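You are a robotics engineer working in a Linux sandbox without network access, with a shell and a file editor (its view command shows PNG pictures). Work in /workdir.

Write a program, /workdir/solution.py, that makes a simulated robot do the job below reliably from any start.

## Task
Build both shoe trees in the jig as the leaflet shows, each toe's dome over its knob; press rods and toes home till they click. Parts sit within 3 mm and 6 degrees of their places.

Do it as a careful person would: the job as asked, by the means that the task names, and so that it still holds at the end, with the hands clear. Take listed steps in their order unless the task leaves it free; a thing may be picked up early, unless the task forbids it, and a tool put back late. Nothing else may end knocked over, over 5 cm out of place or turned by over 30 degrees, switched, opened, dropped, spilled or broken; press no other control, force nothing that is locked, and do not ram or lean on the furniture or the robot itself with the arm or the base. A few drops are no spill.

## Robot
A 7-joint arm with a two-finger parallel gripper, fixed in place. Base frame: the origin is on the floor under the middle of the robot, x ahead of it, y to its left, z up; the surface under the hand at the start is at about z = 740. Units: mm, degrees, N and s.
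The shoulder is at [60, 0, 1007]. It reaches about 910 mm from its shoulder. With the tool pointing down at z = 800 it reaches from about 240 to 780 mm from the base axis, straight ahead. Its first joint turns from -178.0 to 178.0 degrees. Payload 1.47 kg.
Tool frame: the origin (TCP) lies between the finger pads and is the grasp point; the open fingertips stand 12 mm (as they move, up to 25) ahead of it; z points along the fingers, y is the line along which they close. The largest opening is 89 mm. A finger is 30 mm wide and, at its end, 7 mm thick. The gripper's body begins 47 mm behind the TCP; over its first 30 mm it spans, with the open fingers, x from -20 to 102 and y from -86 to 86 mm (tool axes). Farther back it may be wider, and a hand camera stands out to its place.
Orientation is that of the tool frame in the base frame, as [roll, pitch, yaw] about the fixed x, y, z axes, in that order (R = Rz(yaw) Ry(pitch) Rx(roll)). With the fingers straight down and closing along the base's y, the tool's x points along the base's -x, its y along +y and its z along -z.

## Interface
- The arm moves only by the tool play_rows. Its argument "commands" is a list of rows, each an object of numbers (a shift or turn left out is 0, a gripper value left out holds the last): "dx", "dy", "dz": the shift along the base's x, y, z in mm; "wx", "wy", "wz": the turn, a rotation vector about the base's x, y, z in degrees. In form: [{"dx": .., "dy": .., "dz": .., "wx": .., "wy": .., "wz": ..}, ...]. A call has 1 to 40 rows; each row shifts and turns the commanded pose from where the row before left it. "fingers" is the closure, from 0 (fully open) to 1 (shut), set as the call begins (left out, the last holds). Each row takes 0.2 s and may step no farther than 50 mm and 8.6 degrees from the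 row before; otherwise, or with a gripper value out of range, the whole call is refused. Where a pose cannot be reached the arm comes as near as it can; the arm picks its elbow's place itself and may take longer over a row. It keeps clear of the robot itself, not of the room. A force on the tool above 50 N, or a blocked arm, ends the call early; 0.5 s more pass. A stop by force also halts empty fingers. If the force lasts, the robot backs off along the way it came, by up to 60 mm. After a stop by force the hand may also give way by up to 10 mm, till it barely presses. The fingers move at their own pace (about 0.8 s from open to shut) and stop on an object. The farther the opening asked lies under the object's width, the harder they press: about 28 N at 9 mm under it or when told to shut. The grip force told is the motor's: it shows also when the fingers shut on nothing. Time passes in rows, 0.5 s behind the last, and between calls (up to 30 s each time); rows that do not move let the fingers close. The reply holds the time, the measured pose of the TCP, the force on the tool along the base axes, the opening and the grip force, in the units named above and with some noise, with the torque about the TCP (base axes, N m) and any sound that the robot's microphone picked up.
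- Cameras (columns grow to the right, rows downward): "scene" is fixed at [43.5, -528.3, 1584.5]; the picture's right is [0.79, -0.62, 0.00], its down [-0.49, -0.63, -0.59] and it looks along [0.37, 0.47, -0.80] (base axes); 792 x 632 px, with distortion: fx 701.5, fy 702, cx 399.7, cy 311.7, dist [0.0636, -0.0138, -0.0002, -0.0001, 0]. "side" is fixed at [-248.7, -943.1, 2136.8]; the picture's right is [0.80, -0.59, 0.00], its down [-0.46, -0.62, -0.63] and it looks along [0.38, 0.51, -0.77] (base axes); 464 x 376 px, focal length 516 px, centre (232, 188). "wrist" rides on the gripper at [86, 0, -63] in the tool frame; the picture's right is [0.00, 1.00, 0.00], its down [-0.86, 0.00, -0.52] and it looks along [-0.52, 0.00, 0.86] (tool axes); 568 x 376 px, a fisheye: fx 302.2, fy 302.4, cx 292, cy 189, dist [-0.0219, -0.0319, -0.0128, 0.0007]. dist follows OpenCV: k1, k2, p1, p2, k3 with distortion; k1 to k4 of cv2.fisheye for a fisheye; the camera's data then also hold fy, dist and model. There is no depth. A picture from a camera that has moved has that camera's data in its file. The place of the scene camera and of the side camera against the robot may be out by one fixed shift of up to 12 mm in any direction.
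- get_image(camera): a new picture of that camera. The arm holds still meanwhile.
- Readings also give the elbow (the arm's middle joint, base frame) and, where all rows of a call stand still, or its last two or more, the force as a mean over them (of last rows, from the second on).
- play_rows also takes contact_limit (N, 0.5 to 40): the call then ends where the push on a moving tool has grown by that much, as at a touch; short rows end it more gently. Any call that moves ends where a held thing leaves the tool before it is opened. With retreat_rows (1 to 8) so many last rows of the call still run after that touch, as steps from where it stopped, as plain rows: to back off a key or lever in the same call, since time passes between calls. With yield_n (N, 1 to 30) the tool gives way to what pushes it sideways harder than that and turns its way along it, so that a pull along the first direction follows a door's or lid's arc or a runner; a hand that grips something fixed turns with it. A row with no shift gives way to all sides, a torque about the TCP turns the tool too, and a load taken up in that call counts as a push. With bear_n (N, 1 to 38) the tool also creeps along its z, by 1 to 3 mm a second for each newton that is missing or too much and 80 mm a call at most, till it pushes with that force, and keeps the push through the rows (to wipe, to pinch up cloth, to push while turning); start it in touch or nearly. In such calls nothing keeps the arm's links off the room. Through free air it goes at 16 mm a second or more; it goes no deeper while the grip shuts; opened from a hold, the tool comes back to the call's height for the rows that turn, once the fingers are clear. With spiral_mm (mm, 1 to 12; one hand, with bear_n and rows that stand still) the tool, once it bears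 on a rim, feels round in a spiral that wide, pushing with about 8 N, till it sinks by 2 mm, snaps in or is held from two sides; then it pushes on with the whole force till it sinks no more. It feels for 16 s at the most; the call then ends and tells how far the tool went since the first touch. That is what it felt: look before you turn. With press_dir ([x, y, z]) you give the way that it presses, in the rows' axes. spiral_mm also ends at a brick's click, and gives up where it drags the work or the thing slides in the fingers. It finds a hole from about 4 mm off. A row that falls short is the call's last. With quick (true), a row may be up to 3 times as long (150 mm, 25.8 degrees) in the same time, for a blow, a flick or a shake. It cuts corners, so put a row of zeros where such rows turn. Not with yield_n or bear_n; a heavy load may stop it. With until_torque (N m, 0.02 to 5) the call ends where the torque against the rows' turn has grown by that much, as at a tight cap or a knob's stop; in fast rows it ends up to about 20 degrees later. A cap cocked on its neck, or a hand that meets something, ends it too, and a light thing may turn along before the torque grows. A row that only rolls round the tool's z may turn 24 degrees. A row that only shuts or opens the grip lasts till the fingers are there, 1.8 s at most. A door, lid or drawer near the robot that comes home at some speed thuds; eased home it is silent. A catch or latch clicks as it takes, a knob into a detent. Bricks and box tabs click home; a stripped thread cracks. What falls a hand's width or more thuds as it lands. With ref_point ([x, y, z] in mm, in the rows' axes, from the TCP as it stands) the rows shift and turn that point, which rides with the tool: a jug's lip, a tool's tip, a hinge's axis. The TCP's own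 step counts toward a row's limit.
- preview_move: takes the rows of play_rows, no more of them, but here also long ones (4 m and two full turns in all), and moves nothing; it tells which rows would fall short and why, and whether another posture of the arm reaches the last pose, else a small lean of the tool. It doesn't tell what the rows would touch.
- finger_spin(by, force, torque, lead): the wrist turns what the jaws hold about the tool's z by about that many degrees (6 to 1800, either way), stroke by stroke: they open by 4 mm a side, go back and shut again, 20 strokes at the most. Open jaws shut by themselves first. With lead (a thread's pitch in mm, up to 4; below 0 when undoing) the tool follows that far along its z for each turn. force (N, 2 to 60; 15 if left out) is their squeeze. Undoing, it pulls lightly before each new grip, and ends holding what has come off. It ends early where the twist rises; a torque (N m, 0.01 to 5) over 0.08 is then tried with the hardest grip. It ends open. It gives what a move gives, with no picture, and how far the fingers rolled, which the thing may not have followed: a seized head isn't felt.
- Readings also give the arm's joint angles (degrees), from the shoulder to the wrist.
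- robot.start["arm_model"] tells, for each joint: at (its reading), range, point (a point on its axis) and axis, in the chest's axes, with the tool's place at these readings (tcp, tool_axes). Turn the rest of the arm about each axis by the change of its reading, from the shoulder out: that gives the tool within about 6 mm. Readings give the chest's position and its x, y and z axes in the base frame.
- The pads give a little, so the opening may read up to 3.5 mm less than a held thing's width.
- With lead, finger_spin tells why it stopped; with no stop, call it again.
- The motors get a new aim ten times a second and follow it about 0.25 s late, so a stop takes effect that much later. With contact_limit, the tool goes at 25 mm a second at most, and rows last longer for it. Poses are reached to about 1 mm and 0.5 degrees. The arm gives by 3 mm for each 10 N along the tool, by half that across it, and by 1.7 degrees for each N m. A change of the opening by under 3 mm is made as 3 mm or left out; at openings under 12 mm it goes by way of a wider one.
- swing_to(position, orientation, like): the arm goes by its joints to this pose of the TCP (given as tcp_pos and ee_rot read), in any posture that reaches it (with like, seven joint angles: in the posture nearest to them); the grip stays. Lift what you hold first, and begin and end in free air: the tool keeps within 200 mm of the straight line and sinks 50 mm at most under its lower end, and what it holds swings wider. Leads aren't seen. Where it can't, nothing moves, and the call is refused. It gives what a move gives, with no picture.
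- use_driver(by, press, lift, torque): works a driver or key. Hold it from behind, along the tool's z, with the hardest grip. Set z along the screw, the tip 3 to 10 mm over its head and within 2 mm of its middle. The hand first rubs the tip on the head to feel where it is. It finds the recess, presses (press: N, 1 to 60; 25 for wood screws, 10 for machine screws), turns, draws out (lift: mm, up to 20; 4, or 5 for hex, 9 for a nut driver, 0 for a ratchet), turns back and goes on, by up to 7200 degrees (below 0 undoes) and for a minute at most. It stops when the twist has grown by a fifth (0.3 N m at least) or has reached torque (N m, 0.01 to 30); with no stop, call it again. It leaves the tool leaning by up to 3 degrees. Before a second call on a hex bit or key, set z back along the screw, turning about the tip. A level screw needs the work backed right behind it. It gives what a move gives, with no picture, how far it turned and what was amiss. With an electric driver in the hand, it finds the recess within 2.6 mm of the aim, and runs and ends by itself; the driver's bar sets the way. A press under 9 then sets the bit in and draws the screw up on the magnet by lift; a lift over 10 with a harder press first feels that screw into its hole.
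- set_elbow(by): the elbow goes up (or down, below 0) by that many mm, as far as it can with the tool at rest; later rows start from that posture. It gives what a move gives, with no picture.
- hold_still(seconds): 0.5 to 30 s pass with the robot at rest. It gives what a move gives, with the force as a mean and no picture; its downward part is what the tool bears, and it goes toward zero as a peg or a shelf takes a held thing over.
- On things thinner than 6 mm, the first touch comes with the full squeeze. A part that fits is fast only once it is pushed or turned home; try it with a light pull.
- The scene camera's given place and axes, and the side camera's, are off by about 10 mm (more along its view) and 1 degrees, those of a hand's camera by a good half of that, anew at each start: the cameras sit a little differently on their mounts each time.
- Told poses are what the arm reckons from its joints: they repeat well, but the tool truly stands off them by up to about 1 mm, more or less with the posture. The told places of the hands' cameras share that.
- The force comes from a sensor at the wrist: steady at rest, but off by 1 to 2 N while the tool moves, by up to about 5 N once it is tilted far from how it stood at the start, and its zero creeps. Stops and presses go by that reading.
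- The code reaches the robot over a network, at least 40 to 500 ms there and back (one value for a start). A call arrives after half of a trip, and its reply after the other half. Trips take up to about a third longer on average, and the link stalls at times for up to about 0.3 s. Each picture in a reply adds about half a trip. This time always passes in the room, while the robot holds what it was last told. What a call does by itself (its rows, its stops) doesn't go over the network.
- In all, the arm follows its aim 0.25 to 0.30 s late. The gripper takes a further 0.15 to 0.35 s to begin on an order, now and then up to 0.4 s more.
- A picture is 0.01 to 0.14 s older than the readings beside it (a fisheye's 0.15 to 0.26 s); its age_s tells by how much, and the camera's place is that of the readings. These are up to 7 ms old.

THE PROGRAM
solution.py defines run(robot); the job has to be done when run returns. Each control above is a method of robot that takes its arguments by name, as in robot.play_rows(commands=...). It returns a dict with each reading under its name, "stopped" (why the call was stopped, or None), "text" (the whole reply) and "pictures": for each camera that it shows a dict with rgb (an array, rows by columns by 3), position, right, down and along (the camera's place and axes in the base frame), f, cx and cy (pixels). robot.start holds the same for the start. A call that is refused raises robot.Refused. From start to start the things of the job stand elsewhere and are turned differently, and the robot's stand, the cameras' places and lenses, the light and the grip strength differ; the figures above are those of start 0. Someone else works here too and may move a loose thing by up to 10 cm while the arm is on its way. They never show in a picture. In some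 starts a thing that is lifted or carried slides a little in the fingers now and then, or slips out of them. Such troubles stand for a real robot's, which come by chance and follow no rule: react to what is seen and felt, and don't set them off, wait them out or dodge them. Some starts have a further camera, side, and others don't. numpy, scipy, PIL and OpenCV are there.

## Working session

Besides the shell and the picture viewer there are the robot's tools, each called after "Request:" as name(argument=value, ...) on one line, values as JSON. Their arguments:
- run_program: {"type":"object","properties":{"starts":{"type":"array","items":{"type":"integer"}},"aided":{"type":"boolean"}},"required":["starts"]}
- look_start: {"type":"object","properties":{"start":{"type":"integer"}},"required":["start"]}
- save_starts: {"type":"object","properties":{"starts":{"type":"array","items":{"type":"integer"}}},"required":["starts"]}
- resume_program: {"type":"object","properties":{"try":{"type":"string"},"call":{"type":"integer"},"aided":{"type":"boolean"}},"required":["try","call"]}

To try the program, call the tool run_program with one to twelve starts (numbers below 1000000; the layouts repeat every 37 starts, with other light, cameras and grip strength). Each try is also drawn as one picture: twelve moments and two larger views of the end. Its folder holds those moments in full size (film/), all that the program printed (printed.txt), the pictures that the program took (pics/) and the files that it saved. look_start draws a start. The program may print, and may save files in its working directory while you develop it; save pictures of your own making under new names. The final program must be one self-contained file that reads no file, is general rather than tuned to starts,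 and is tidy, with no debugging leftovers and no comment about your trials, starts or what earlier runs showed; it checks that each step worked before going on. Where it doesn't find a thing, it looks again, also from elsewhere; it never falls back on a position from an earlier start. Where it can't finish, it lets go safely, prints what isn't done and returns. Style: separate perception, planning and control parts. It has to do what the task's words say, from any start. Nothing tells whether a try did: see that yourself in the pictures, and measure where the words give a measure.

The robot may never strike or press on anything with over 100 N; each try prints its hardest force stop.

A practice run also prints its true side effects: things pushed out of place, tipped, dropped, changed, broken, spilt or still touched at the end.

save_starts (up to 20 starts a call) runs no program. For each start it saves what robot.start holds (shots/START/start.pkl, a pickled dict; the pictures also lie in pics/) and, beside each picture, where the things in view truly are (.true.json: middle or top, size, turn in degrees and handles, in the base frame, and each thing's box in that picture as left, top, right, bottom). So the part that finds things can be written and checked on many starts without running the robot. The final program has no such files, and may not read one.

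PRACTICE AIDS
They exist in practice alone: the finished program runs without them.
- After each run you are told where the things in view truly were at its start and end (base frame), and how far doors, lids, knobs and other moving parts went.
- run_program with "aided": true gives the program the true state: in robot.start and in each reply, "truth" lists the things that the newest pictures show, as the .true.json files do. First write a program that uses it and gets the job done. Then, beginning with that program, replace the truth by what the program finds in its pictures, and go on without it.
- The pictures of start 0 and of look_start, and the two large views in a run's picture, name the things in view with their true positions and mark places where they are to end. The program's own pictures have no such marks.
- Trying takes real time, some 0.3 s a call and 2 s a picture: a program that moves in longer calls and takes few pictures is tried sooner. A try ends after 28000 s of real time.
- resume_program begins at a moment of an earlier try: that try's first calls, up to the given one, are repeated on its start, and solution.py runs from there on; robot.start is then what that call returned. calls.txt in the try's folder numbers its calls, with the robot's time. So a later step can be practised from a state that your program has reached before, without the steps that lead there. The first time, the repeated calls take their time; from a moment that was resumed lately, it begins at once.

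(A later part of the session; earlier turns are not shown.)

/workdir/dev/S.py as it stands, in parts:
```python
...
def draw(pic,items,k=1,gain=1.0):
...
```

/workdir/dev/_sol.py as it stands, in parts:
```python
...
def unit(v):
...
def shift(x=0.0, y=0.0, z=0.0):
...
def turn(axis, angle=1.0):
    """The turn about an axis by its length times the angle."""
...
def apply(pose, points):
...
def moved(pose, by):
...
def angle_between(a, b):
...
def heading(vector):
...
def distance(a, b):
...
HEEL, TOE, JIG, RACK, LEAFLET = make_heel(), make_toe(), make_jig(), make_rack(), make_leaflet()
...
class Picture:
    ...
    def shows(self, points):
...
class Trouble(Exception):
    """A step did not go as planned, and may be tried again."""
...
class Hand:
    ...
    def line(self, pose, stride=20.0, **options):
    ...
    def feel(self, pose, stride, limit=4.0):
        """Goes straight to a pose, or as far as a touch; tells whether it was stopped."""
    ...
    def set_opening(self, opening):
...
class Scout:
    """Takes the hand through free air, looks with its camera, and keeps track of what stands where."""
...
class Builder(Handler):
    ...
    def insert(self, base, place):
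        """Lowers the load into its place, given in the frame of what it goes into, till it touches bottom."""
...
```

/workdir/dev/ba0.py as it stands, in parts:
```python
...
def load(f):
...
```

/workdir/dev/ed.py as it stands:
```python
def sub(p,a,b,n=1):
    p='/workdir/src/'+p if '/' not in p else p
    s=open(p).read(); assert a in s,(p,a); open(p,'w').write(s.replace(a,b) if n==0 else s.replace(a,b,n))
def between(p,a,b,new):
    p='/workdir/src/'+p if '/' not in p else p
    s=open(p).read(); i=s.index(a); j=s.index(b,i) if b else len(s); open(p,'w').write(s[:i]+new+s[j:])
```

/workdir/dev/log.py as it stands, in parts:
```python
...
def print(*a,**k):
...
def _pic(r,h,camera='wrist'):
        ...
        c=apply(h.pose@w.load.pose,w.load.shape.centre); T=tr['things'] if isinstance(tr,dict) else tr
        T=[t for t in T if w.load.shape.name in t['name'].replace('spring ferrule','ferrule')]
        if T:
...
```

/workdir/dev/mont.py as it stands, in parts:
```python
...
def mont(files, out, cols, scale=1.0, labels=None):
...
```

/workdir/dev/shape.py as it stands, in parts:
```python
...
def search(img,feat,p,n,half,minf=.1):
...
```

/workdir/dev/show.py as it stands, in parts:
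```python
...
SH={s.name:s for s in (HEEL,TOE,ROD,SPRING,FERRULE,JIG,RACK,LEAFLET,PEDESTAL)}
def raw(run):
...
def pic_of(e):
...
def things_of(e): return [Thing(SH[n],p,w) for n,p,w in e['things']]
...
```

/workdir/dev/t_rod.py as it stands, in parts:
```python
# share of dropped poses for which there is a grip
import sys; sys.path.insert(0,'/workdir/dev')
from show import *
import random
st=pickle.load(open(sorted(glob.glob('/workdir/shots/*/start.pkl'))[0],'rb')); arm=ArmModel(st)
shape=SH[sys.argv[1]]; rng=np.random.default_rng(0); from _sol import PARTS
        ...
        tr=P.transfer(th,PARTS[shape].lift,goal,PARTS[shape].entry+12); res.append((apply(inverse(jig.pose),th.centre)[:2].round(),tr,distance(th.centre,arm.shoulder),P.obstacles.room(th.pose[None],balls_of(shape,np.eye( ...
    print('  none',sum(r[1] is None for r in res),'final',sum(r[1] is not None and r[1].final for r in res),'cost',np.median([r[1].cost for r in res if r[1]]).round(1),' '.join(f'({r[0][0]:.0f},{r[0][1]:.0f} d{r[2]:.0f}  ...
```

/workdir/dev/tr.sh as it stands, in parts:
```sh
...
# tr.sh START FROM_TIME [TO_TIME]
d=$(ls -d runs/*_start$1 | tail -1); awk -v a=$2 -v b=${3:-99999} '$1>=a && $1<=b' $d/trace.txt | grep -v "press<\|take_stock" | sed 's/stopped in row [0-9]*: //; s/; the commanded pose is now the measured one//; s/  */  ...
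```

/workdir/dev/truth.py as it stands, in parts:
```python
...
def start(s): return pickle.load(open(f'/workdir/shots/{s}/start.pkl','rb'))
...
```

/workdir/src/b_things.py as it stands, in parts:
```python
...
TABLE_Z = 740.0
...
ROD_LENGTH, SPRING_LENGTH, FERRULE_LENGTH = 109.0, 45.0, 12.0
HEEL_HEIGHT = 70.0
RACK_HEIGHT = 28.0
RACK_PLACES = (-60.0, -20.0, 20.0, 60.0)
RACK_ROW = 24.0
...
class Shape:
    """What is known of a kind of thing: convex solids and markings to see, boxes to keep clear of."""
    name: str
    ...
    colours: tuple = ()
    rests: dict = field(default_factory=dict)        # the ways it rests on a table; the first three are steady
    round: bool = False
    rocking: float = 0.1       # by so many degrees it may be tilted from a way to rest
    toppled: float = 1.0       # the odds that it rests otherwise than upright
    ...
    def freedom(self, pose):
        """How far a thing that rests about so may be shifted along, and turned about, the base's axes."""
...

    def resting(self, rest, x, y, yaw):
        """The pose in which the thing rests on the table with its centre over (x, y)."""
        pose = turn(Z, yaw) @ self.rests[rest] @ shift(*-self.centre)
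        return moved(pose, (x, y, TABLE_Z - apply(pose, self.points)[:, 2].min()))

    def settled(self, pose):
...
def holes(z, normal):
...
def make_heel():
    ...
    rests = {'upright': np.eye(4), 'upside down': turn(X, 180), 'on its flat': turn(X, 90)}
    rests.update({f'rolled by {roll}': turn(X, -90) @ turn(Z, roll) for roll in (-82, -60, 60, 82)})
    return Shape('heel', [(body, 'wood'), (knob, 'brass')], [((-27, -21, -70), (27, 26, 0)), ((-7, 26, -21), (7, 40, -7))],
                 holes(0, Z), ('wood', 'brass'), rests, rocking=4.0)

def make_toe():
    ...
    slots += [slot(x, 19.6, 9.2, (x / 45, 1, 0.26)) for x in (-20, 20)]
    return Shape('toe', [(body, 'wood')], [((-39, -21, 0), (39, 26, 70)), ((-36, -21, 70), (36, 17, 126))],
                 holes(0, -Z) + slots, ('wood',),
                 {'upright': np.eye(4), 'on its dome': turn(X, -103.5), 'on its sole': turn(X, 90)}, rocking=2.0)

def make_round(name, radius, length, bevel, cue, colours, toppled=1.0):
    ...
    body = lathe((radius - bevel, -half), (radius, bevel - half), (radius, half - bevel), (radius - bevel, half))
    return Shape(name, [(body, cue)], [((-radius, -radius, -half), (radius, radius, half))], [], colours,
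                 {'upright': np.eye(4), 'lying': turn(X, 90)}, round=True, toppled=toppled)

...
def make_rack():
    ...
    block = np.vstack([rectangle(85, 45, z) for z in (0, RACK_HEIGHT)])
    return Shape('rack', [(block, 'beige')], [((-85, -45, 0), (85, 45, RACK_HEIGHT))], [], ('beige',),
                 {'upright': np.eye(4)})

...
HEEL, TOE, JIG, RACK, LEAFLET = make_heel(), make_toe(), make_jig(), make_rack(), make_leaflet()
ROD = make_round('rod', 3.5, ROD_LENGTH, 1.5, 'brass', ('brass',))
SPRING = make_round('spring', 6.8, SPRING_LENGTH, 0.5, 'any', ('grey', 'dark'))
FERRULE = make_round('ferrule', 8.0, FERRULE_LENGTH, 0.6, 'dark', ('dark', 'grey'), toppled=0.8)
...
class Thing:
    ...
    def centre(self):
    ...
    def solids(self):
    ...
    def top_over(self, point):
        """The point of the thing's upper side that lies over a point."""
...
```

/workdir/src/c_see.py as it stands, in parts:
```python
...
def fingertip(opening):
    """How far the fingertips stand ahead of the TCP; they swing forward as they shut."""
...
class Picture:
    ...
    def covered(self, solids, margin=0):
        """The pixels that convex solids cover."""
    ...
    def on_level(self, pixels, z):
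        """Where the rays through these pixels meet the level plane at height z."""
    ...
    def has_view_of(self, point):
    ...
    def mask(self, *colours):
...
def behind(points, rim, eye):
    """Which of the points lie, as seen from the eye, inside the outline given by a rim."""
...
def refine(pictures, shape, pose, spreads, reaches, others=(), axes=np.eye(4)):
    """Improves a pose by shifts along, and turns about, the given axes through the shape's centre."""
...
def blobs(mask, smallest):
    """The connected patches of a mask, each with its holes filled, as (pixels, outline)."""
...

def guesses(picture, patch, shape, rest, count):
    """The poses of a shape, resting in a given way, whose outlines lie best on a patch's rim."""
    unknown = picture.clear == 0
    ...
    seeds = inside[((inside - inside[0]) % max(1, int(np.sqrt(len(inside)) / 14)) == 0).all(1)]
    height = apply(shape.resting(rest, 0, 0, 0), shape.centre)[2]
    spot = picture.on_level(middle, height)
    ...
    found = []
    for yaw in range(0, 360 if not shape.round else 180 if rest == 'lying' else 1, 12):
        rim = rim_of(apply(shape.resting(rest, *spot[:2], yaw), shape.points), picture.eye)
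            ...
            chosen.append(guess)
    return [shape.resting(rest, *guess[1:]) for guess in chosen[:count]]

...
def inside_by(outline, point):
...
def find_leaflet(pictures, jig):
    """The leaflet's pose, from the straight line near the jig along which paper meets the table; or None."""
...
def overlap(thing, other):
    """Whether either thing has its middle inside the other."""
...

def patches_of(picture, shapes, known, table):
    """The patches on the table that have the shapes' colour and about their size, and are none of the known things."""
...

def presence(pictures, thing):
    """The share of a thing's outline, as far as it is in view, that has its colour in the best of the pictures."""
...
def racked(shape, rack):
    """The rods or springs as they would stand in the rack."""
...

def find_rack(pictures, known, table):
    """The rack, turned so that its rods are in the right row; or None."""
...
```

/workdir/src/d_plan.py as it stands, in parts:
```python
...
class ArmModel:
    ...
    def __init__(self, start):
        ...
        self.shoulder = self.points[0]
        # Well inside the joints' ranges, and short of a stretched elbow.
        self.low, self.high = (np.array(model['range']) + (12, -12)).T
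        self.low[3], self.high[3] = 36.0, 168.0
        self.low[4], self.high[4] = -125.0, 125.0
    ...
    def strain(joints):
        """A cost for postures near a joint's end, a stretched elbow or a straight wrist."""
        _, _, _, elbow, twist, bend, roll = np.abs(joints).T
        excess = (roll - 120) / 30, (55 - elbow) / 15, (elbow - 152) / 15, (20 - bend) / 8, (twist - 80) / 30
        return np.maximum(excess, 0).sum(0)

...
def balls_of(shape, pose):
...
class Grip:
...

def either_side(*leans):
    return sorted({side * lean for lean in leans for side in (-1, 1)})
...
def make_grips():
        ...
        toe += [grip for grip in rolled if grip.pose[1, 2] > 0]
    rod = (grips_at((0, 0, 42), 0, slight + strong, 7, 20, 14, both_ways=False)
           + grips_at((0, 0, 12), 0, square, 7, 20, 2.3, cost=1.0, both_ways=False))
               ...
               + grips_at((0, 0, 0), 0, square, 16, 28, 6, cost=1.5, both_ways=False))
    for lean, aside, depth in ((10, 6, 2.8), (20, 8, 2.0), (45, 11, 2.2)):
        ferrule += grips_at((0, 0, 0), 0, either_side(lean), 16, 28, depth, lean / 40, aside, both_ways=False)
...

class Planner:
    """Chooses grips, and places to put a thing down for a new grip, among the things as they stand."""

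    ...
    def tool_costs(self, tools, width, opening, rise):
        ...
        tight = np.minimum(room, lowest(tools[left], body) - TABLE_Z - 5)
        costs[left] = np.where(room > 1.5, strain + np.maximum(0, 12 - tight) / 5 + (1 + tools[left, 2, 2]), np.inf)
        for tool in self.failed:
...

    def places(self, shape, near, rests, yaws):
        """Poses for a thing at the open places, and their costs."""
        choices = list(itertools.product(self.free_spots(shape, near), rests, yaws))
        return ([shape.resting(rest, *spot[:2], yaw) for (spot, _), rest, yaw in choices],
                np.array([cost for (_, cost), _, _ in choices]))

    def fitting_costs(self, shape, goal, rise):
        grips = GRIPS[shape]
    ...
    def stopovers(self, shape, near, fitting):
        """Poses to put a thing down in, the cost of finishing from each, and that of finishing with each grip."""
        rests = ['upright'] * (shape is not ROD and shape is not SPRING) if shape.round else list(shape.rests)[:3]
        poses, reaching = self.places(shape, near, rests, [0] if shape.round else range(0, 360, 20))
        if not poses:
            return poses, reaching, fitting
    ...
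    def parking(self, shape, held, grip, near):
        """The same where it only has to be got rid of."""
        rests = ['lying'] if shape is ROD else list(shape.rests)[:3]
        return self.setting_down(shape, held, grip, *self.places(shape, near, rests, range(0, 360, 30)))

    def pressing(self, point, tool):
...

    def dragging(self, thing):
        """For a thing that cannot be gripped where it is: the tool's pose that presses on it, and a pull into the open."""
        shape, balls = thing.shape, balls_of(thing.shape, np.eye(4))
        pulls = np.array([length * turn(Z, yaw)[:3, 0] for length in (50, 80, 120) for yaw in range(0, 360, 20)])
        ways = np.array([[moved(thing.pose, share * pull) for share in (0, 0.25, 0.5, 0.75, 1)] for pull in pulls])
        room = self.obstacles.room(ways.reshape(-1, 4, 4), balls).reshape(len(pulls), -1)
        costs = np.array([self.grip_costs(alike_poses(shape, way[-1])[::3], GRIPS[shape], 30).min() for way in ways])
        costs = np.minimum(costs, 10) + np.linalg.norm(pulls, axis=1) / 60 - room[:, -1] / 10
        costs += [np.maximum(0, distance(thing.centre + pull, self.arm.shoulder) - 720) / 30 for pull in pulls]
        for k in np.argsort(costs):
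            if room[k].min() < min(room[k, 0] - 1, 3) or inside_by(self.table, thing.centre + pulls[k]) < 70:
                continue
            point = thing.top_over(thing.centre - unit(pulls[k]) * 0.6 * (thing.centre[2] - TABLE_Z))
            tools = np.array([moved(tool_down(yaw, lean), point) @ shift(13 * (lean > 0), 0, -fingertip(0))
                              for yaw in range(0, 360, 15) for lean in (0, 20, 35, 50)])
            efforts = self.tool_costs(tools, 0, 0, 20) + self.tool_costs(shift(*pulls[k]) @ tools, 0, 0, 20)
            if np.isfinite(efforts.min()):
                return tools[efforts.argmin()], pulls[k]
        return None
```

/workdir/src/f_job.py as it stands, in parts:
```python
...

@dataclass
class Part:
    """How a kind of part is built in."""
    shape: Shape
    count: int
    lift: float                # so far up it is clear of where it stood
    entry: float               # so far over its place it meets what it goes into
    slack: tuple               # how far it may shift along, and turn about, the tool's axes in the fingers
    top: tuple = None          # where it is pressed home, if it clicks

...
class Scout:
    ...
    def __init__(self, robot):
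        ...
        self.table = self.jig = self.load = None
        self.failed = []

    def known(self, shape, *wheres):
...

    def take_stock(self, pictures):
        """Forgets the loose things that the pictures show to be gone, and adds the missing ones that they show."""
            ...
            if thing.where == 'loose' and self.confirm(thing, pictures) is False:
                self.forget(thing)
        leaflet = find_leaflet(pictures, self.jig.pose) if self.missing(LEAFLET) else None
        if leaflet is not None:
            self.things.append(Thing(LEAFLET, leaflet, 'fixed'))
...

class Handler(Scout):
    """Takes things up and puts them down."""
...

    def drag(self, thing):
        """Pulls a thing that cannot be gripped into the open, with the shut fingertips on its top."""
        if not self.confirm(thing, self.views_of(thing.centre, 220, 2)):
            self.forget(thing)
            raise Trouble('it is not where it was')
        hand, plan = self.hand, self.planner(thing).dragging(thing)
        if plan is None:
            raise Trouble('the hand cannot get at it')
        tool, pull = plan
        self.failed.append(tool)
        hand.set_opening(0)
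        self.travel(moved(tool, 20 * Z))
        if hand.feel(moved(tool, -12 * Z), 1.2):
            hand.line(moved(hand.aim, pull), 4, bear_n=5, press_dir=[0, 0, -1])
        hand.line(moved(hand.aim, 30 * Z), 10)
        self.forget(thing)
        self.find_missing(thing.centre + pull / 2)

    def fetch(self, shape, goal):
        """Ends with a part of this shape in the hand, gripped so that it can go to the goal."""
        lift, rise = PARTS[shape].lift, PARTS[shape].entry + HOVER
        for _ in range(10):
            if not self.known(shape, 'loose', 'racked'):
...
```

View /workdir/out/m1.png

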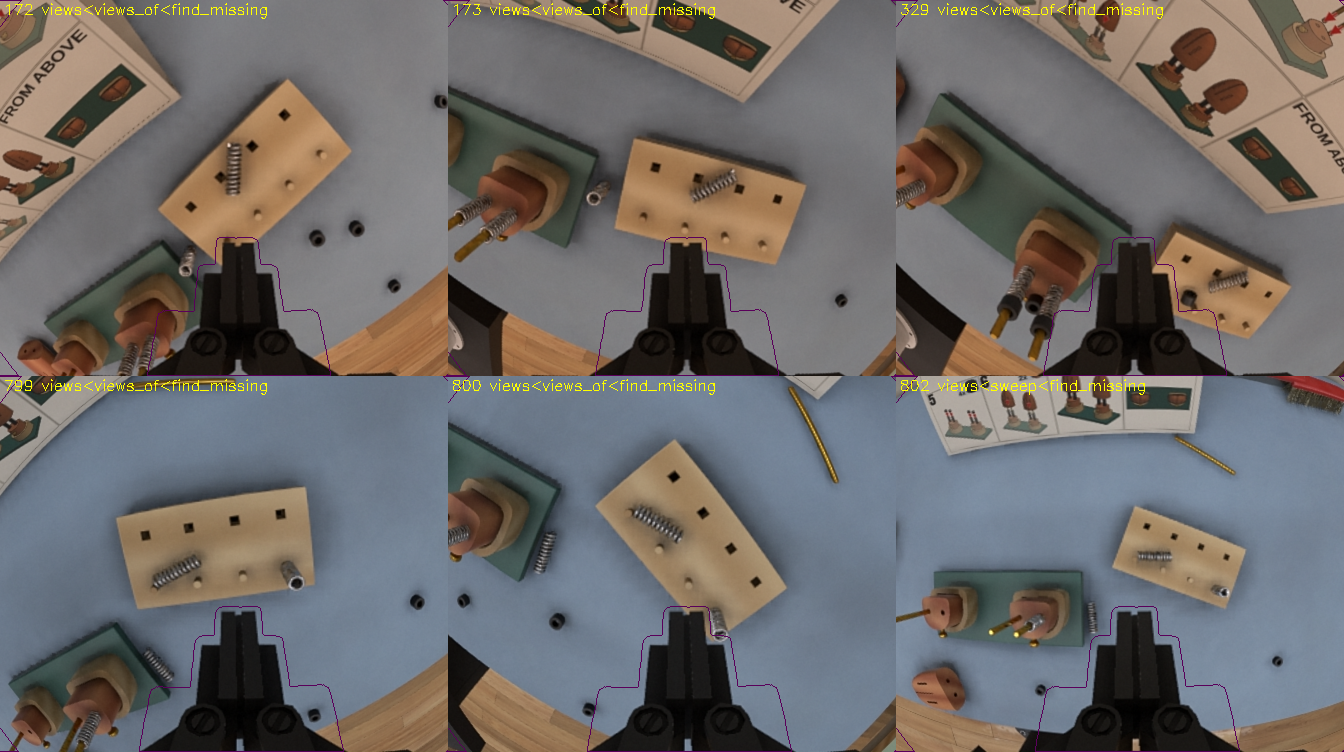

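```bash
cd /workdir && cp -r src /tmp/src_bak1 && cat > /tmp/e.py <<'E'
import sys; sys.path.insert(0,'/workdir/dev')
from ed import *
# ---- things
sub('b_things.py','RACK_HEIGHT = 28.0\n','RACK_HEIGHT, PEG_HEIGHT = 28.0, 10.0\n')
sub('b_things.py','''    def resting(self, rest, x, y, yaw):
        """The pose in which the thing rests on the table with its centre over (x, y)."""
        pose = turn(Z, yaw) @ self.rests[rest] @ shift(*-self.centre)
        return moved(pose, (x, y, TABLE_Z - apply(pose, self.points)[:, 2].min()))
''','''    def resting(self, rest, x, y, yaw, level=TABLE_Z):
        """The pose in which the thing rests on a level with its centre over (x, y)."""
        pose = turn(Z, yaw) @ self.rests[rest] @ shift(*-self.centre)
        return moved(pose, (x, y, level - apply(pose, self.points)[:, 2].min()))
''')
sub('b_things.py',"""    rests.update({f'rolled by {roll}': turn(X, -90) @ turn(Z, roll) for roll in (-82, -60, 60, 82)})
""","""    for roll, pitch in ((0, 20), (25, 18), (45, 9), (60, 0), (82, 0)):        # the knob props it up
        rests.update({f'rolled by {side}': turn(X, pitch - 90) @ turn(Z, side) for side in (-roll, roll)})
""")
sub('b_things.py',"""    return Shape('rack', [(block, 'beige')], [((-85, -45, 0), (85, 45, RACK_HEIGHT))], [], ('beige',),
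""","""    pegs = [((x - 3, RACK_ROW - 3, RACK_HEIGHT), (x + 3, RACK_ROW + 3, RACK_HEIGHT + PEG_HEIGHT)) for x in RACK_PLACES]
    return Shape('rack', [(block, 'beige')], [((-85, -45, 0), (85, 45, RACK_HEIGHT)), *pegs], [], ('beige',),
""")
# ---- arm
sub('d_plan.py','''        # Well inside the joints' ranges, and short of a stretched elbow.
        self.low, self.high = (np.array(model['range']) + (12, -12)).T
''','''        # Well inside the joints' ranges, short of the mast at the stand's back left, and of a stretched elbow.
        self.low, self.high = (np.array(model['range']) + (12, -12)).T
        self.high[0] = 100.0
''')
sub('d_plan.py','''        """A cost for postures near a joint's end, a stretched elbow or a straight wrist."""
        _, _, _, elbow, twist, bend, roll = np.abs(joints).T
        excess = (roll - 120) / 30, (55 - elbow) / 15, (elbow - 152) / 15, (20 - bend) / 8, (twist - 80) / 30
''','''        """A cost for postures near the mast, a joint's end, a stretched elbow or a straight wrist."""
        _, _, _, elbow, twist, bend, roll = np.abs(joints).T
        excess = ((joints[:, 0] - 92) / 8, (roll - 120) / 30, (55 - elbow) / 15, (elbow - 152) / 15,
                  (20 - bend) / 8, (twist - 80) / 30)
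''')
# ---- grips
between('d_plan.py','    rod = (grips_at((0, 0, 42)','    for lean, aside, depth in','''    rod = grips_at((0, 0, 42), 0, slight + strong, 7, 20, 14, both_ways=False)
    for along, opening, cost in ((12, 20, 1.0), (12, 13, 2.0), (45, 13, 3.0)):
        rod += grips_at((0, 0, along), 0, [90], 7, opening, 2.1, cost, both_ways=False)
    for along, lean in itertools.product((-25, 0, 25), (-60, 60)):
        rod += grips_at((0, 0, along), 0, [lean], 7, 16, 2.3, 3.0, aside=-13.7, fits=False, both_ways=False)
    spring = (grips_at((0, 0, 12), 0, slight + strong, 13.6, 26, 10, both_ways=False)
              + grips_at((0, 0, 5), 0, square, 13.6, 26, 4.5, cost=1.0, both_ways=False)
              + grips_at((0, 0, 0), 0, either_side(60), 13.6, 22, 4.3, cost=2.0, aside=-12.5, fits=False, both_ways=False)
              + end_grips(SPRING_LENGTH, 4.5))
    ferrule = (grips_at((0, 0, 0), 0, [0], 16, 28, 4.3, both_ways=False)
               + grips_at((0, 0, 0), 0, square, 16, 28, 6, cost=1.5, both_ways=False)
               + end_grips(FERRULE_LENGTH, 5.5))
''')
sub('d_plan.py','''def either_side(''','''def end_grips(length, depth):
    """Grips on both ends of a short round part, to get it away from a wall that it lies along."""
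    return [Grip(turn(Y, 90) @ grip.pose @ shift(aside), length, length + 12, 2.0, False)
            for grip in grips_at((0, 0, 0), 0, [0], length, length + 12, depth, both_ways=False) for aside in (-12, 0, 12)]


def either_side(''')
sub('d_plan.py','''        rests = ['upright'] * (shape is not ROD and shape is not SPRING) if shape.round else list(shape.rests)[:3]
        poses, reaching = self.places(shape, near, rests, [0] if shape.round else range(0, 360, 20))
''','''        poses, reaching = self.places(shape, near, 20)
''')
sub('d_plan.py','''    def places(self, shape, near, rests, yaws):
        """Poses for a thing at the open places, and their costs."""
        choices = list(itertools.product(self.free_spots(shape, near), rests, yaws))
        return ([shape.resting(rest, *spot[:2], yaw) for (spot, _), rest, yaw in choices],
                np.array([cost for (_, cost), _, _ in choices]))
''','''    def places(self, shape, near, yaw_step):
        """Poses in which a thing rests steadily at the open places, and their costs."""
        ways = [(rest, yaw) for rest in shape.steady for yaw in range(0, shape.turn_range(rest), yaw_step)]
        choices = list(itertools.product(self.free_spots(shape, near), ways))
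        return ([shape.resting(rest, *spot[:2], yaw) for (spot, _), (rest, yaw) in choices],
                np.array([cost for (_, cost), _ in choices]))
''')
sub('d_plan.py','''        rests = ['lying'] if shape is ROD else list(shape.rests)[:3]
        return self.setting_down(shape, held, grip, *self.places(shape, near, rests, range(0, 360, 30)))
''','''        return self.setting_down(shape, held, grip, *self.places(shape, near, 30))
''')
sub('b_things.py','''    rests: dict = field(default_factory=dict)        # the ways it rests on a table; the first three are steady
''','''    rests: dict = field(default_factory=dict)        # the ways it rests on a table
    steady: tuple = ()                               # and those that it may be put down in
''')
sub('b_things.py',"""holes(0, Z), ('wood', 'brass'), rests, rocking=4.0)""","""holes(0, Z), ('wood', 'brass'), rests, ('upright', 'upside down', 'on its flat'), rocking=4.0)""")
sub('b_things.py',"""    return Shape('toe', [""","""    rests = {'upright': np.eye(4), 'on its dome': turn(X, -103.5), 'on its sole': turn(X, 90)}
    return Shape('toe', [""")
sub('b_things.py',"""                 holes(0, -Z) + slots, ('wood',),
                 {'upright': np.eye(4), 'on its dome': turn(X, -103.5), 'on its sole': turn(X, 90)}, rocking=2.0)""","""                 holes(0, -Z) + slots, ('wood',), rests, tuple(rests), rocking=2.0)""")
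sub('b_things.py',"""    return Shape(name, [(body, cue)], [((-radius, -radius, -half), (radius, radius, half))], [], colours,
                 {'upright': np.eye(4), 'lying': turn(X, 90)}, round=True, toppled=toppled)""","""    steady = ('upright', 'lying') if half < radius else ('lying',)
    return Shape(name, [(body, cue)], [((-radius, -radius, -half), (radius, radius, half))], [], colours,
                 {'upright': np.eye(4), 'lying': turn(X, 90)}, steady, round=True, toppled=toppled)""")
sub('b_things.py','''    def resting(self, rest''','''    def turn_range(self, rest):
        """Through how many degrees about the vertical it takes up different places when it rests so."""
        return 360 if not self.round else 180 if rest == 'lying' else 1

    def resting(self, rest''')
sub('c_see.py',"range(0, 360 if not shape.round else 180 if rest == 'lying' else 1, 12)","range(0, shape.turn_range(rest), 12)")
E
python3 /tmp/e.py && sed -i "s/if r\[1\] is None))/if r[1] is None)[:330])/" dev/t_rod.py && time python3 dev/t_rod.py rod 53 54 52 46
```

```text
53 jig [495.11 353.91] rack [-269.47  -72.79   13.28] leaflet [ -92.12 -264.93   -0.26]
  none 7 final 18 cost 4.6 (-379,-110 d841 r10) (-154,-187 d818 r30) (-258,-4 d696 r15) (-434,-236 d971 r30) (-345,-179 d880 r30) (-398,-149 d881 r30) (-260,-142 d812 r6)
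54 jig [389.12 318.03] rack [-242.52 -108.22   13.35] leaflet [  31.63 -261.38    0.25]
  none 3 final 27 cost 4.0 (-252,-226 d777 r26) (-139,-117 d649 r9) (-303,-196 d770 r17)
52 jig [424.09 353.81] rack [-311.84  -94.66   13.27] leaflet [ -56.46 -220.6    -0.5 ]
  none 2 final 26 cost 3.8 (-452,-234 d912 r30) (-138,-18 d606 r3)
46 jig [389.27 318.4 ] rack [-271.25   -6.16   12.8 ] leaflet [ 101.22 -213.37   -0.81]
  none 1 final 28 cost 6.1 (-267,-69 d650 r10)
real	0m40.249s
user	0m49.596s
sys	0m0.604s
```

```bash
cd /workdir && cat > /tmp/e.py <<'E'
import sys; sys.path.insert(0,'/workdir/dev')
from ed import *
sub('b_things.py',"steady = ('upright', 'lying') if half < radius else ('lying',)","steady = ('upright', 'lying') if half < 4 * radius else ('lying',)")
between('d_plan.py','    def places(self','    def fitting_costs','''    def places(self, shape, near, rests, yaw_step):
        """Poses for a thing at the open places, and their costs."""
        ways = [(rest, yaw) for rest in rests for yaw in range(0, shape.turn_range(rest), yaw_step)]
        choices = list(itertools.product(self.free_spots(shape, near), ways))
        return ([shape.resting(rest, *spot[:2], yaw) for (spot, _), (rest, yaw) in choices],
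                np.array([cost + 10 * (rest not in shape.steady) for (_, cost), (rest, _) in choices]))

''')
sub('d_plan.py','self.places(shape, near, 20)','self.places(shape, near, shape.steady, 20)')
sub('d_plan.py','self.places(shape, near, 30)','self.places(shape, near, shape.rests if shape.round else shape.steady, 30)')
sub('d_plan.py','np.where(room > 1.5, strain + np.maximum(0, 12 - tight) / 5 + (1 + tools[left, 2, 2]), np.inf)',
 'np.where(room > 0.9, strain + np.interp(tight, (1, 2, 12), (4, 2, 0)) + (1 + tools[left, 2, 2]), np.inf)')
between('d_plan.py','    def dragging(self',None,'''    def dragging(self, thing):
        """For a thing that cannot be gripped where it is: a pull into the open, and the tool's pose to begin it in; or None.

        The fingertips press on the thing's top, or, where it would roll from under them, rake it along from behind.
        """
        shape, balls, axis = thing.shape, balls_of(thing.shape, np.eye(4)), thing.pose[:3, 2]
        rolls, height = shape.round and abs(axis[2]) < 0.7, thing.centre[2] - TABLE_Z
        pulls = np.array([length * turn(Z, heading(axis) + yaw)[:3, 0] for length in (30, 50, 80, 120)
                          for yaw in range(0, 360, 90 if rolls else 20)])
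        ways = np.array([[moved(thing.pose, share * pull) for share in (0, 0.25, 0.5, 0.75, 1)] for pull in pulls])
        room = self.obstacles.room(ways.reshape(-1, 4, 4), balls).reshape(len(pulls), -1)
        costs = np.array([self.grip_costs(alike_poses(shape, way[-1])[::3], GRIPS[shape], 30).min() for way in ways])
        costs = np.minimum(costs, 12) + np.abs(np.linalg.norm(pulls, axis=1) - 50) / 60 - room[:, -1] / 10
        costs += [np.maximum(0, distance(thing.centre + pull, self.arm.shoulder) - 720) / 30 for pull in pulls]
        for k in np.argsort(costs):
            pull, back = pulls[k], -unit(pulls[k])
            if room[k].min() < min(room[k, 0] - 1, 3) or inside_by(self.table, thing.centre + pull) < 70:
                continue
            raking = rolls and abs(back @ axis) < 0.5
            if raking:
                gap = 2 * height + 5
                point, pull, yaws = thing.centre + gap * back + (1.5 - height) * Z, pull - gap / 2 * back, [heading(back)]
            else:
                point, yaws = thing.top_over(thing.centre + 0.6 * height * back), range(0, 360, 15)
            tools = np.array([moved(tool_down(yaw, lean), point) @ shift(14 * (raking or lean > 0), 0, -fingertip(0))
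                              for yaw in yaws for lean in (0, 20, 35, 50)])
            efforts = sum(self.tool_costs(shift(*share * pull) @ tools, 0, 0, 20) for share in (0, 0.5, 1))
            if np.isfinite(efforts.min()):
                return Drag(tools[efforts.argmin()], pull, raking)
        return None
''')
sub('d_plan.py','''class Planner:
''','''@dataclass
class Drag:
    tool: np.ndarray
    pull: np.ndarray
    raking: bool


class Planner:
''')
between('f_job.py','    def drag(self','    def fetch(','''    def drag(self, thing):
        """Pulls a thing that cannot be gripped into the open, with the shut fingertips."""
        if not self.confirm(thing, self.views_of(thing.centre, 220, 2)):
            self.doubt(thing)
        hand, plan = self.hand, self.planner(thing).dragging(thing)
        if plan is None:
            self.forget(thing)
            raise Trouble('the hand cannot get at it')
        self.failed.append(plan.tool)
        hand.set_opening(0)
        self.travel(moved(plan.tool, 25 * Z))
        if plan.raking:
            hand.feel(moved(plan.tool, -3 * Z), 1.5)
            hand.line(moved(hand.aim, 2 * Z))
            hand.feel(moved(hand.aim, plan.pull), 4, 8)
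        elif hand.feel(moved(plan.tool, -12 * Z), 1.2):
            hand.line(moved(hand.aim, plan.pull), 4, bear_n=5, press_dir=[0, 0, -1])
        hand.line(moved(hand.aim, 30 * Z), 10)
        self.forget(thing)
        self.find_missing(thing.centre + plan.pull / 2)

''')
# ---- perception on other levels
sub('c_see.py','def guesses(picture, patch, shape, rest, count):\n    """The poses of a shape, resting in a given way, whose','def guesses(picture, patch, shape, rest, level, count):\n    """The poses of a shape, resting on a level in a given way, whose')
sub('c_see.py','shape.resting(rest, 0, 0, 0)','shape.resting(rest, 0, 0, 0, level)')
sub('c_see.py','shape.resting(rest, *spot[:2], yaw)','shape.resting(rest, *spot[:2], yaw, level)')
sub('c_see.py','shape.resting(rest, *guess[1:])','shape.resting(rest, *guess[1:], level)')
between('c_see.py','def patches_of(','def presence(','''def patches_of(picture, shapes, known, outline, level):
    """The patches within an outline that have the shapes' colour and about their size, and are none of the known things."""
    colours = picture.mask(*shapes[0].colours) & (picture.clear > 0)
    colours &= ~picture.covered([solid for thing in known for solid in thing.solids], 2)
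    for patch in blobs(colours, 12):
        middle = np.argwhere(patch)[:, ::-1].mean(0)
        spot = picture.on_level(middle, level + 15)
        area = patch.sum() * (distance(spot, picture.eye) / picture.lens.focal[0]) ** 2
        slant = angle_between(spot - picture.eye, -Z)
        if slant < 62 and inside_by(outline, spot) > -25 and any(0.3 < area / shape.area < 3.5 for shape in shapes):
            yield slant, picture, patch


def explain(pictures, picture, patch, shapes, known, level):
    """The thing, resting on a level or propped up from it, that best accounts for a patch; and how well, from 0 to 1."""
    def judged(shape, rest, pose, views, reaches, propped=False):
        spreads = (30, 30, 15, 15, 15, 30) if propped else shape.freedom(pose)
        pose, fit = refine(views, shape, pose, spreads, reaches, known * (len(views) > 1))
        outline = picture.covered(Thing(shape, pose).solids) & (picture.clear > 0)
        shared = np.sum(outline & (patch > 0))
        likeness = (shared / max(1, outline.sum()) * shared / patch.sum()) ** 0.35
        return fit.support * likeness * (1.0 if rest == 'upright' else shape.toppled) - 0.12 * propped, shape, rest, pose

    def score_of(trial):
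        return trial[0]

    trials = [judged(shape, rest, pose, [picture], (8, 4, 2)) for shape in shapes for rest in shape.rests
              for pose in guesses(picture, patch, shape, rest, level, 8 if shape is HEEL and rest == 'upright' else 2)]
    best = sorted(trials, key=score_of)[-4:]
    views = [view for view in pictures if view is picture or view.has_view_of(best[-1][3][:3, 3])]
    trials = [judged(*trial[1:], views, (4, 2)) for trial in best]
    if len(views) > 1 and max(map(score_of, trials)) < 0.75:
        trials += [judged(*trial[1:], views, (20, 12, 8, 4, 2), True) for trial in best[-2:] if trial[1] is not FERRULE]
    score, shape, _, pose = max(trials, key=score_of)
    return Thing(shape, pose), score


def find_things(pictures, shapes, known, table, on=None):
    """The things of these shapes, all of one colour, that rest on the table, or on one of the known things; the surest first."""
    outline, level = table, TABLE_Z
    if on:
        outline, level = cv2.convexHull(np.float32(on.solids[0][:, :2])), on.solids[0][:, 2].max()
    beside = [thing for thing in known if thing is not on]
    patches = [patch for picture in pictures for patch in patches_of(picture, shapes, beside, outline, level)]
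    found = []
    for _, picture, patch in sorted(patches, key=lambda entry: entry[0]):
        taken = picture.covered([solid for thing, score in found if score > 0.7 for solid in thing.solids], 2)
        if np.sum(patch & ~taken) > 0.35 * patch.sum():
            found.append(explain(pictures, picture, patch & ~taken, shapes, known, level))
    chosen = []
    for thing, score in sorted(found, key=lambda entry: -entry[1]):
        if score > 0.55 and not any(overlap(thing, other) for other in known + chosen):
            chosen.append(thing)
    return chosen


''')
between('f_job.py','    def take_stock(','class Handler','''    def doubt(self, thing):
        """Forgets a thing that a close look does not show; the next search passes over what looks like it there."""
        self.forget(thing)
        self.doubted.append(thing)
        raise Trouble('it is not where it was')

    def take_in(self, found):
        for thing in found:
            doubted = any(other.shape is thing.shape and np.abs(other.solids[0] - thing.solids[0]).max() < 4 for other in self.doubted)
            if self.missing(thing.shape) and not doubted and distance(thing.centre, self.arm.shoulder) < REACH:
                self.things.append(thing)

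    def take_stock(self, pictures):
        """Forgets the loose things that the pictures show to be gone, and adds the missing ones that they show."""
        for thing in self.things:
            if thing.where == 'loose' and self.confirm(thing, pictures) is False:
                self.forget(thing)
        leaflet = find_leaflet(pictures, self.jig.pose) if self.missing(LEAFLET) else None
        if leaflet is not None:
            self.things.append(Thing(LEAFLET, leaflet, 'fixed'))
        rack = find_rack(pictures, self.things[1:], self.table) if self.missing(RACK) else None
        if rack:
            self.things.append(rack)
        racks = self.known(RACK)
        for rack, shape in itertools.product(racks, (ROD, SPRING)):
            if self.missing(shape):
                self.take_in(find_racked(pictures, shape, rack, self.known(shape)))
        for on, shapes in itertools.product([None, *racks, self.jig], ([HEEL, TOE], [FERRULE], [ROD], [SPRING])):
            if any(map(self.missing, shapes)) and (racks or shapes[0] in (HEEL, FERRULE)) and (shapes[0].round or not on):
                self.take_in(find_things(pictures, shapes, self.things[1:], self.table, on))

    def find_missing(self, near=None):
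        """Looks again, first near a point and then all over the table, till nothing is missing."""
        looks = [functools.partial(self.sweep, yaw, ahead) for yaw, ahead in ((0, 60), (45, -60), (-45, 0))]
        if near is not None:
            looks.insert(0, functools.partial(self.views_of, np.r_[near[:2], TABLE_Z], 300, 2))
        for look in looks:
            if any(map(self.missing, (LEAFLET, RACK, *PARTS))):
                self.take_stock(look())
            self.doubted *= look is not looks[-2]


''')
sub('f_job.py',"        self.failed = []\n","        self.failed, self.doubted = [], []\n")
sub('f_job.py',"""            self.forget(thing)
            raise Trouble('it is not where it was')
        tool = thing.pose""","""            self.doubt(thing)
        tool = thing.pose""")
sub('c_see.py','def find_rack(','''def find_racked(pictures, shape, rack, known):
    """The rods or springs that are seen in the rack's places, beside the known ones; the surest first."""
    found = [(presence(pictures, thing), thing) for thing in racked(shape, rack.pose)
             if not any(overlap(thing, other) for other in known)]
    return [thing for share, thing in sorted(found, key=lambda entry: -entry[0]) if share > 0.3]


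def find_rack(''')
E
python3 /tmp/e.py && cat > /tmp/m.py <<'E'
import sys; sys.path.insert(0,'/workdir/dev')
from show import *
# presence of racked things, full and vacant, in searching views
for run in sorted(glob.glob('runs/02[02]_*')+glob.glob('runs/017_*')):
    try: L=raw(run)
    except Exception: continue
    if len(L)<12: continue
    groups=[]
    for i,e in enumerate(L):
        if e['tool'] is None or not ('sweep' in e['tag'] or 'find_missing' in e['tag']): continue
        if groups and groups[-1][-1]==i-1 and L[i-1]['tag']==e['tag'] and len(groups[-1])<5: groups[-1].append(i)
        else: groups.append([i])
    out={}
    for g in groups[:1]+groups[1::max(1,len(groups)//10)]:
        e=L[min(g[-1]+8,len(L)-1)] if g[0]<5 else L[g[0]]; rack=[t for t in things_of(e) if t.shape is RACK]
        if not rack: continue
        if g[0]<5:
            for i in g: L[i]['mount']=e['mount']
        P=[pic_of(L[i]) for i in g]; T=[t for i in g for t in (lambda tr:tr['things'] if isinstance(tr,dict) else tr or [])(L[i]['truth'])]
        for sh in (ROD,SPRING):
            for th in racked(sh,rack[0].pose):
                if not any(p.has_view_of(th.centre) for p in P): continue
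                there=any(distance(t['centre'],th.centre)<6 for t in T if 'centre' in t)
                out.setdefault((sh.name,there),[]).append(presence(P,th))
    print(run[5:],{f'{k[0]}{int(k[1])}':round(min(v) if k[1] else max(v),2) for k,v in sorted(out.items())})
E
python3 /tmp/m.py
```

```text
017_start1 {'rod1': 0.37, 'spring1': 0.7}
017_start14 {'rod1': 0.28, 'spring1': 0.73}
017_start22 {'rod1': 0.26, 'spring1': 0.76}
017_start24 {'rod0': 0.03, 'rod1': 0.25, 'spring0': 0.06, 'spring1': 0.79}
017_start7 {'rod0': 0.02, 'rod1': 0.33, 'spring0': 0.1, 'spring1': 0.76}
020_start39 {'rod1': 0.23, 'spring1': 0.76}
020_start42 {'rod1': 0.41, 'spring1': 0.64}
020_start45 {'rod0': 0.13, 'rod1': 0.3, 'spring1': 0.62}
020_start46 {'rod1': 0.42, 'spring1': 0.66}
020_start48 {'rod1': 0.16, 'spring1': 0.7}
020_start49 {'rod1': 0.34, 'spring1': 0.76}
020_start50 {'rod1': 0.33, 'spring1': 0.63}
022_start43 {'rod0': 0.04, 'rod1': 0.36, 'spring0': 0.12, 'spring1': 0.68}
022_start52 {'rod0': 0.07, 'rod1': 0.24, 'spring0': 0.1, 'spring1': 0.81}
022_start53 {'rod0': 0.06, 'rod1': 0.3, 'spring0': 0.18, 'spring1': 0.67}
022_start54 {'rod0': 0.04, 'rod1': 0.22, 'spring0': 0.57, 'spring1': 0.7}
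```

```bash
cd /workdir && cat > /tmp/e.py <<'E'
import sys; sys.path.insert(0,'/workdir/dev')
from ed import *
between('c_see.py','def find_racked(','def find_rack(','')
between('f_job.py','    def take_in(','    def take_stock(','''    def take_in(self, found):
        for thing in found:
            doubted = any(other.shape is thing.shape and distance(other.centre, thing.centre) < 6 for other in self.doubted)
            new = not any(overlap(thing, other) for other in self.known(thing.shape))
            if self.missing(thing.shape) and new and not doubted and distance(thing.centre, self.arm.shoulder) < REACH:
                self.things.append(thing)

''')
between('f_job.py','        rack = find_rack(pictures','class Handler','''        new_rack = find_rack(pictures, self.things[1:], self.table) if self.missing(RACK) else None
        if new_rack:
            self.things.append(new_rack)
        racks = self.known(RACK)
        for rack, shape in itertools.product(racks, filter(self.missing, (ROD, SPRING))):
            likely = sorted(racked(shape, rack.pose), key=lambda thing: -presence(pictures, thing))
            self.take_in(thing for thing in likely if new_rack or self.is_seen(thing, pictures))
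        searches = [([HEEL, TOE], None), ([FERRULE], None)]
        for rack in racks:
            searches += [([ROD], None), ([SPRING], None), *itertools.product(([ROD], [SPRING], [FERRULE]), (rack, self.jig))]
        for shapes, on in searches:
            if any(map(self.missing, shapes)):
                self.take_in(find_things(pictures, shapes, self.things[1:], self.table, on))

    def is_seen(self, thing, pictures):
        """Whether the pictures show both the colour and the edges of a thing where it may be."""
        spreads = (1, 1, 2, 0.5, 0.5, 0.01 if thing.shape.round else 2)
        return presence(pictures, thing) > 0.15 and bool(self.confirm(Thing(thing.shape, thing.pose), pictures, spreads, (4, 2)))

    def find_missing(self, near=None):
        """Looks again, first near a point and then all over the table, till nothing is missing."""
        looks = [functools.partial(self.sweep, yaw, ahead) for yaw, ahead in ((0, 60), (45, -60), (-45, 0))]
        if near is not None:
            looks.insert(0, functools.partial(self.views_of, np.r_[near[:2], TABLE_Z], 300, 2))
        for look in looks:
            if any(map(self.missing, (LEAFLET, RACK, *PARTS))):
                if look is looks[-1]:
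                    self.doubted.clear()
                self.take_stock(look())


''')
E
python3 /tmp/e.py && cat > dev/t_refind.py <<'E'
# replays the searches after each drop of the drop harness
import sys,re; sys.path.insert(0,'/workdir/dev')
from show import *
from _sol import PARTS
st=pickle.load(open(sorted(glob.glob('/workdir/shots/*/start.pkl'))[0],'rb'))
class R: start=st
def truths(e): tr=e['truth']; return tr['things'] if isinstance(tr,dict) else tr or []
for run in sys.argv[1:]:
    L=raw(run); seen=set()
    for line in open(run+'/trace.txt'):
        m=re.search(r'LANDED (\w+) .* pics (\d+) (\d+)',line)
        if not m or m[2] in seen: continue
        seen.add(m[2]); a=int(m[2]); w=Scout(R); e=L[a]; w.things=things_of(e); w.table=e['table']; w.jig=w.known(JIG)[0]
        shape=SH[m[1]]; w.missing=lambda s,n=len(w.known(shape))+1: n-len(w.known(s)) if s is shape else 0
        old=list(w.things); t0=time.time()
        for g in ([a,a+1],range(a+2,a+7)):
            if w.missing(shape)>0 and g[-1]<int(m[3]): w.take_stock([pic_of(L[i]) for i in g])
        T=[t for i in range(a,min(a+7,len(L))) for t in truths(L[i]) if m[1] in t['name'].replace('spring ferrule','ferrule')]
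        for th in [t for t in w.things if not any(t is o for o in old)] or [None]:
            if th is None: print(run[5:],a,m[1],'NONE'); continue
            t=min(T,key=lambda t:distance(t['centre'],th.centre))
            print(run[5:],a,th.shape.name,th.where,'err',(th.centre-t['centre']).round(1),'z %.0f'%(th.centre[2]-740),'tilt',round(angle_between(th.pose[:3,2],Z)),t.get('tilt'),'%.1fs'%(time.time()-t0))
E
python3 dev/t_refind.py runs/022_start43 runs/022_start52 runs/022_start53 runs/022_start54
```

```text
022_start43 13 heel loose err [-2.8 -2.3  5.3] z 26 tilt 70 69 1.4s
022_start43 83 rod loose err [ 0.4 -0.7  0.5] z 4 tilt 90 90 0.2s
022_start43 157 spring loose err [-0.5 -0.5  0.5] z 22 tilt 0 0 0.7s
022_start43 172 spring loose err [-226.6 -362.4  -27.2] z 7 tilt 90 90 0.7s
022_start43 280 ferrule loose err [-0.9  0.6 -1. ] z 6 tilt 0 90 0.2s
022_start43 328 ferrule loose err [ -59.3 -316.7  -29. ] z 6 tilt 0 90 0.4s
022_start52 19 heel loose err [-1.6 -6.9 -0.2] z 35 tilt 0 0 0.7s
022_start52 49 rod loose err [-0.4 -8.9  0.5] z 4 tilt 90 90 0.4s
022_start52 65 spring loose err [-0.7  0.8  0.8] z 7 tilt 90 90 0.7s
022_start52 85 spring loose err [-1.6  1.2  0.8] z 7 tilt 90 90 0.8s
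022_start52 110 ferrule NONE
022_start52 153 toe loose err [-0.5 -1.  -0.9] z 14 tilt 103 103 0.6s
022_start53 24 rod loose err [ 1.2  0.8 -0.4] z 4 tilt 90 90 0.2s
022_start53 34 rod loose err [ 0.5  0.2 -0.5] z 4 tilt 90 90 0.2s
022_start53 789 spring loose err [0.1 1.6 0.8] z 7 tilt 90 90 0.6s
022_start53 799 spring loose err [-0.9  2.1  0.4] z 34 tilt 90 90 0.7s
022_start53 847 ferrule loose err [0.  0.9 1. ] z 8 tilt 90 90 0.2s
022_start53 867 toe loose err [-0.1 -0.  -0.2] z 15 tilt 104 103 0.6s
022_start54 24 rod loose err [ 0.6  0.8 -0.4] z 4 tilt 90 90 0.2s
022_start54 39 rod loose err [-0.4  1.  -0.5] z 4 tilt 90 90 0.4s
022_start54 334 rod loose err [ 2.5 -4.6 -8.4] z 4 tilt 90 100 0.4s
022_start54 357 spring loose err [-0.1  1.2  0.8] z 7 tilt 90 90 0.8s
022_start54 367 spring loose err [ 20.6  29.  -85.9] z 22 tilt 90 0 1.7s
022_start54 642 ferrule loose err [ 0.1 -0.4 -1. ] z 6 tilt 0 90 0.4s
022_start54 652 ferrule loose err [ 0. -0.  1.] z 8 tilt 90 90 0.3s
022_start54 733 toe loose err [-0.4  0.7 -0.1] z 15 tilt 103 103 0.7s
```

```bash
cd /workdir && cat > /tmp/m.py <<'E'
import sys,re; sys.path.insert(0,'/workdir/dev')
from show import *
import _sol
ims=[]
for run,a,shape in (('43',172,SPRING),('43',328,FERRULE),('54',367,SPRING),('54',334,ROD)):
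    L=raw('runs/022_start'+run); T=things_of(L[a]); P=[pic_of(L[i]) for i in (a,a+1)]; F=[]
    ex=_sol.explain
    def spy(*x):
        r=ex(*x)
        if r[1]>0.45: print(run,a,x[-1].round() if hasattr(x[-1],'round') else x[-1],r[0].centre.round(),r[0].pose[2,2].round(2),round(r[1],2))
        return r
    _sol.explain=spy
    for on in [None]+[t for t in T if t.shape in(RACK,JIG)]: F+=_sol.find_things(P,[shape],T[1:],L[a]['table'],on)
    _sol.explain=ex
    for p in P: ims.append(draw(p,[(t.shape,t.pose) for t in F if p.shows(t.centre)])[::1,40:-40])
mont([cv2.resize(i,None,fx=.78,fy=.78,interpolation=cv2.INTER_AREA) for i in ims],'/workdir/out/m1.png',4)
E
python3 /tmp/m.py
```

```text
43 172 740.0 [457.  92. 747.] 0.0 0.51
43 172 740.0 [ 301. -702.  747.] 0.0 0.76
43 172 756.0 [ 483. -179.  763.] 0.0 0.56
43 172 768.0 [ 528. -340.  775.] 0.0 0.71
43 328 740.0 [ 430. -633.  746.] 1.0 0.55
43 328 768.0 [ 488. -317.  774.] 1.0 0.63
54 367 740.0 [542. 168. 762.] 1.0 0.55
54 367 740.0 [520. 447. 747.] 0.0 0.46
54 367 755.0 [472. 284. 762.] -0.0 0.57
54 334 740.0 [510. 330. 744.] 0.0 0.64
54 334 740.0 [511. 329. 744.] 0.0 0.64
```

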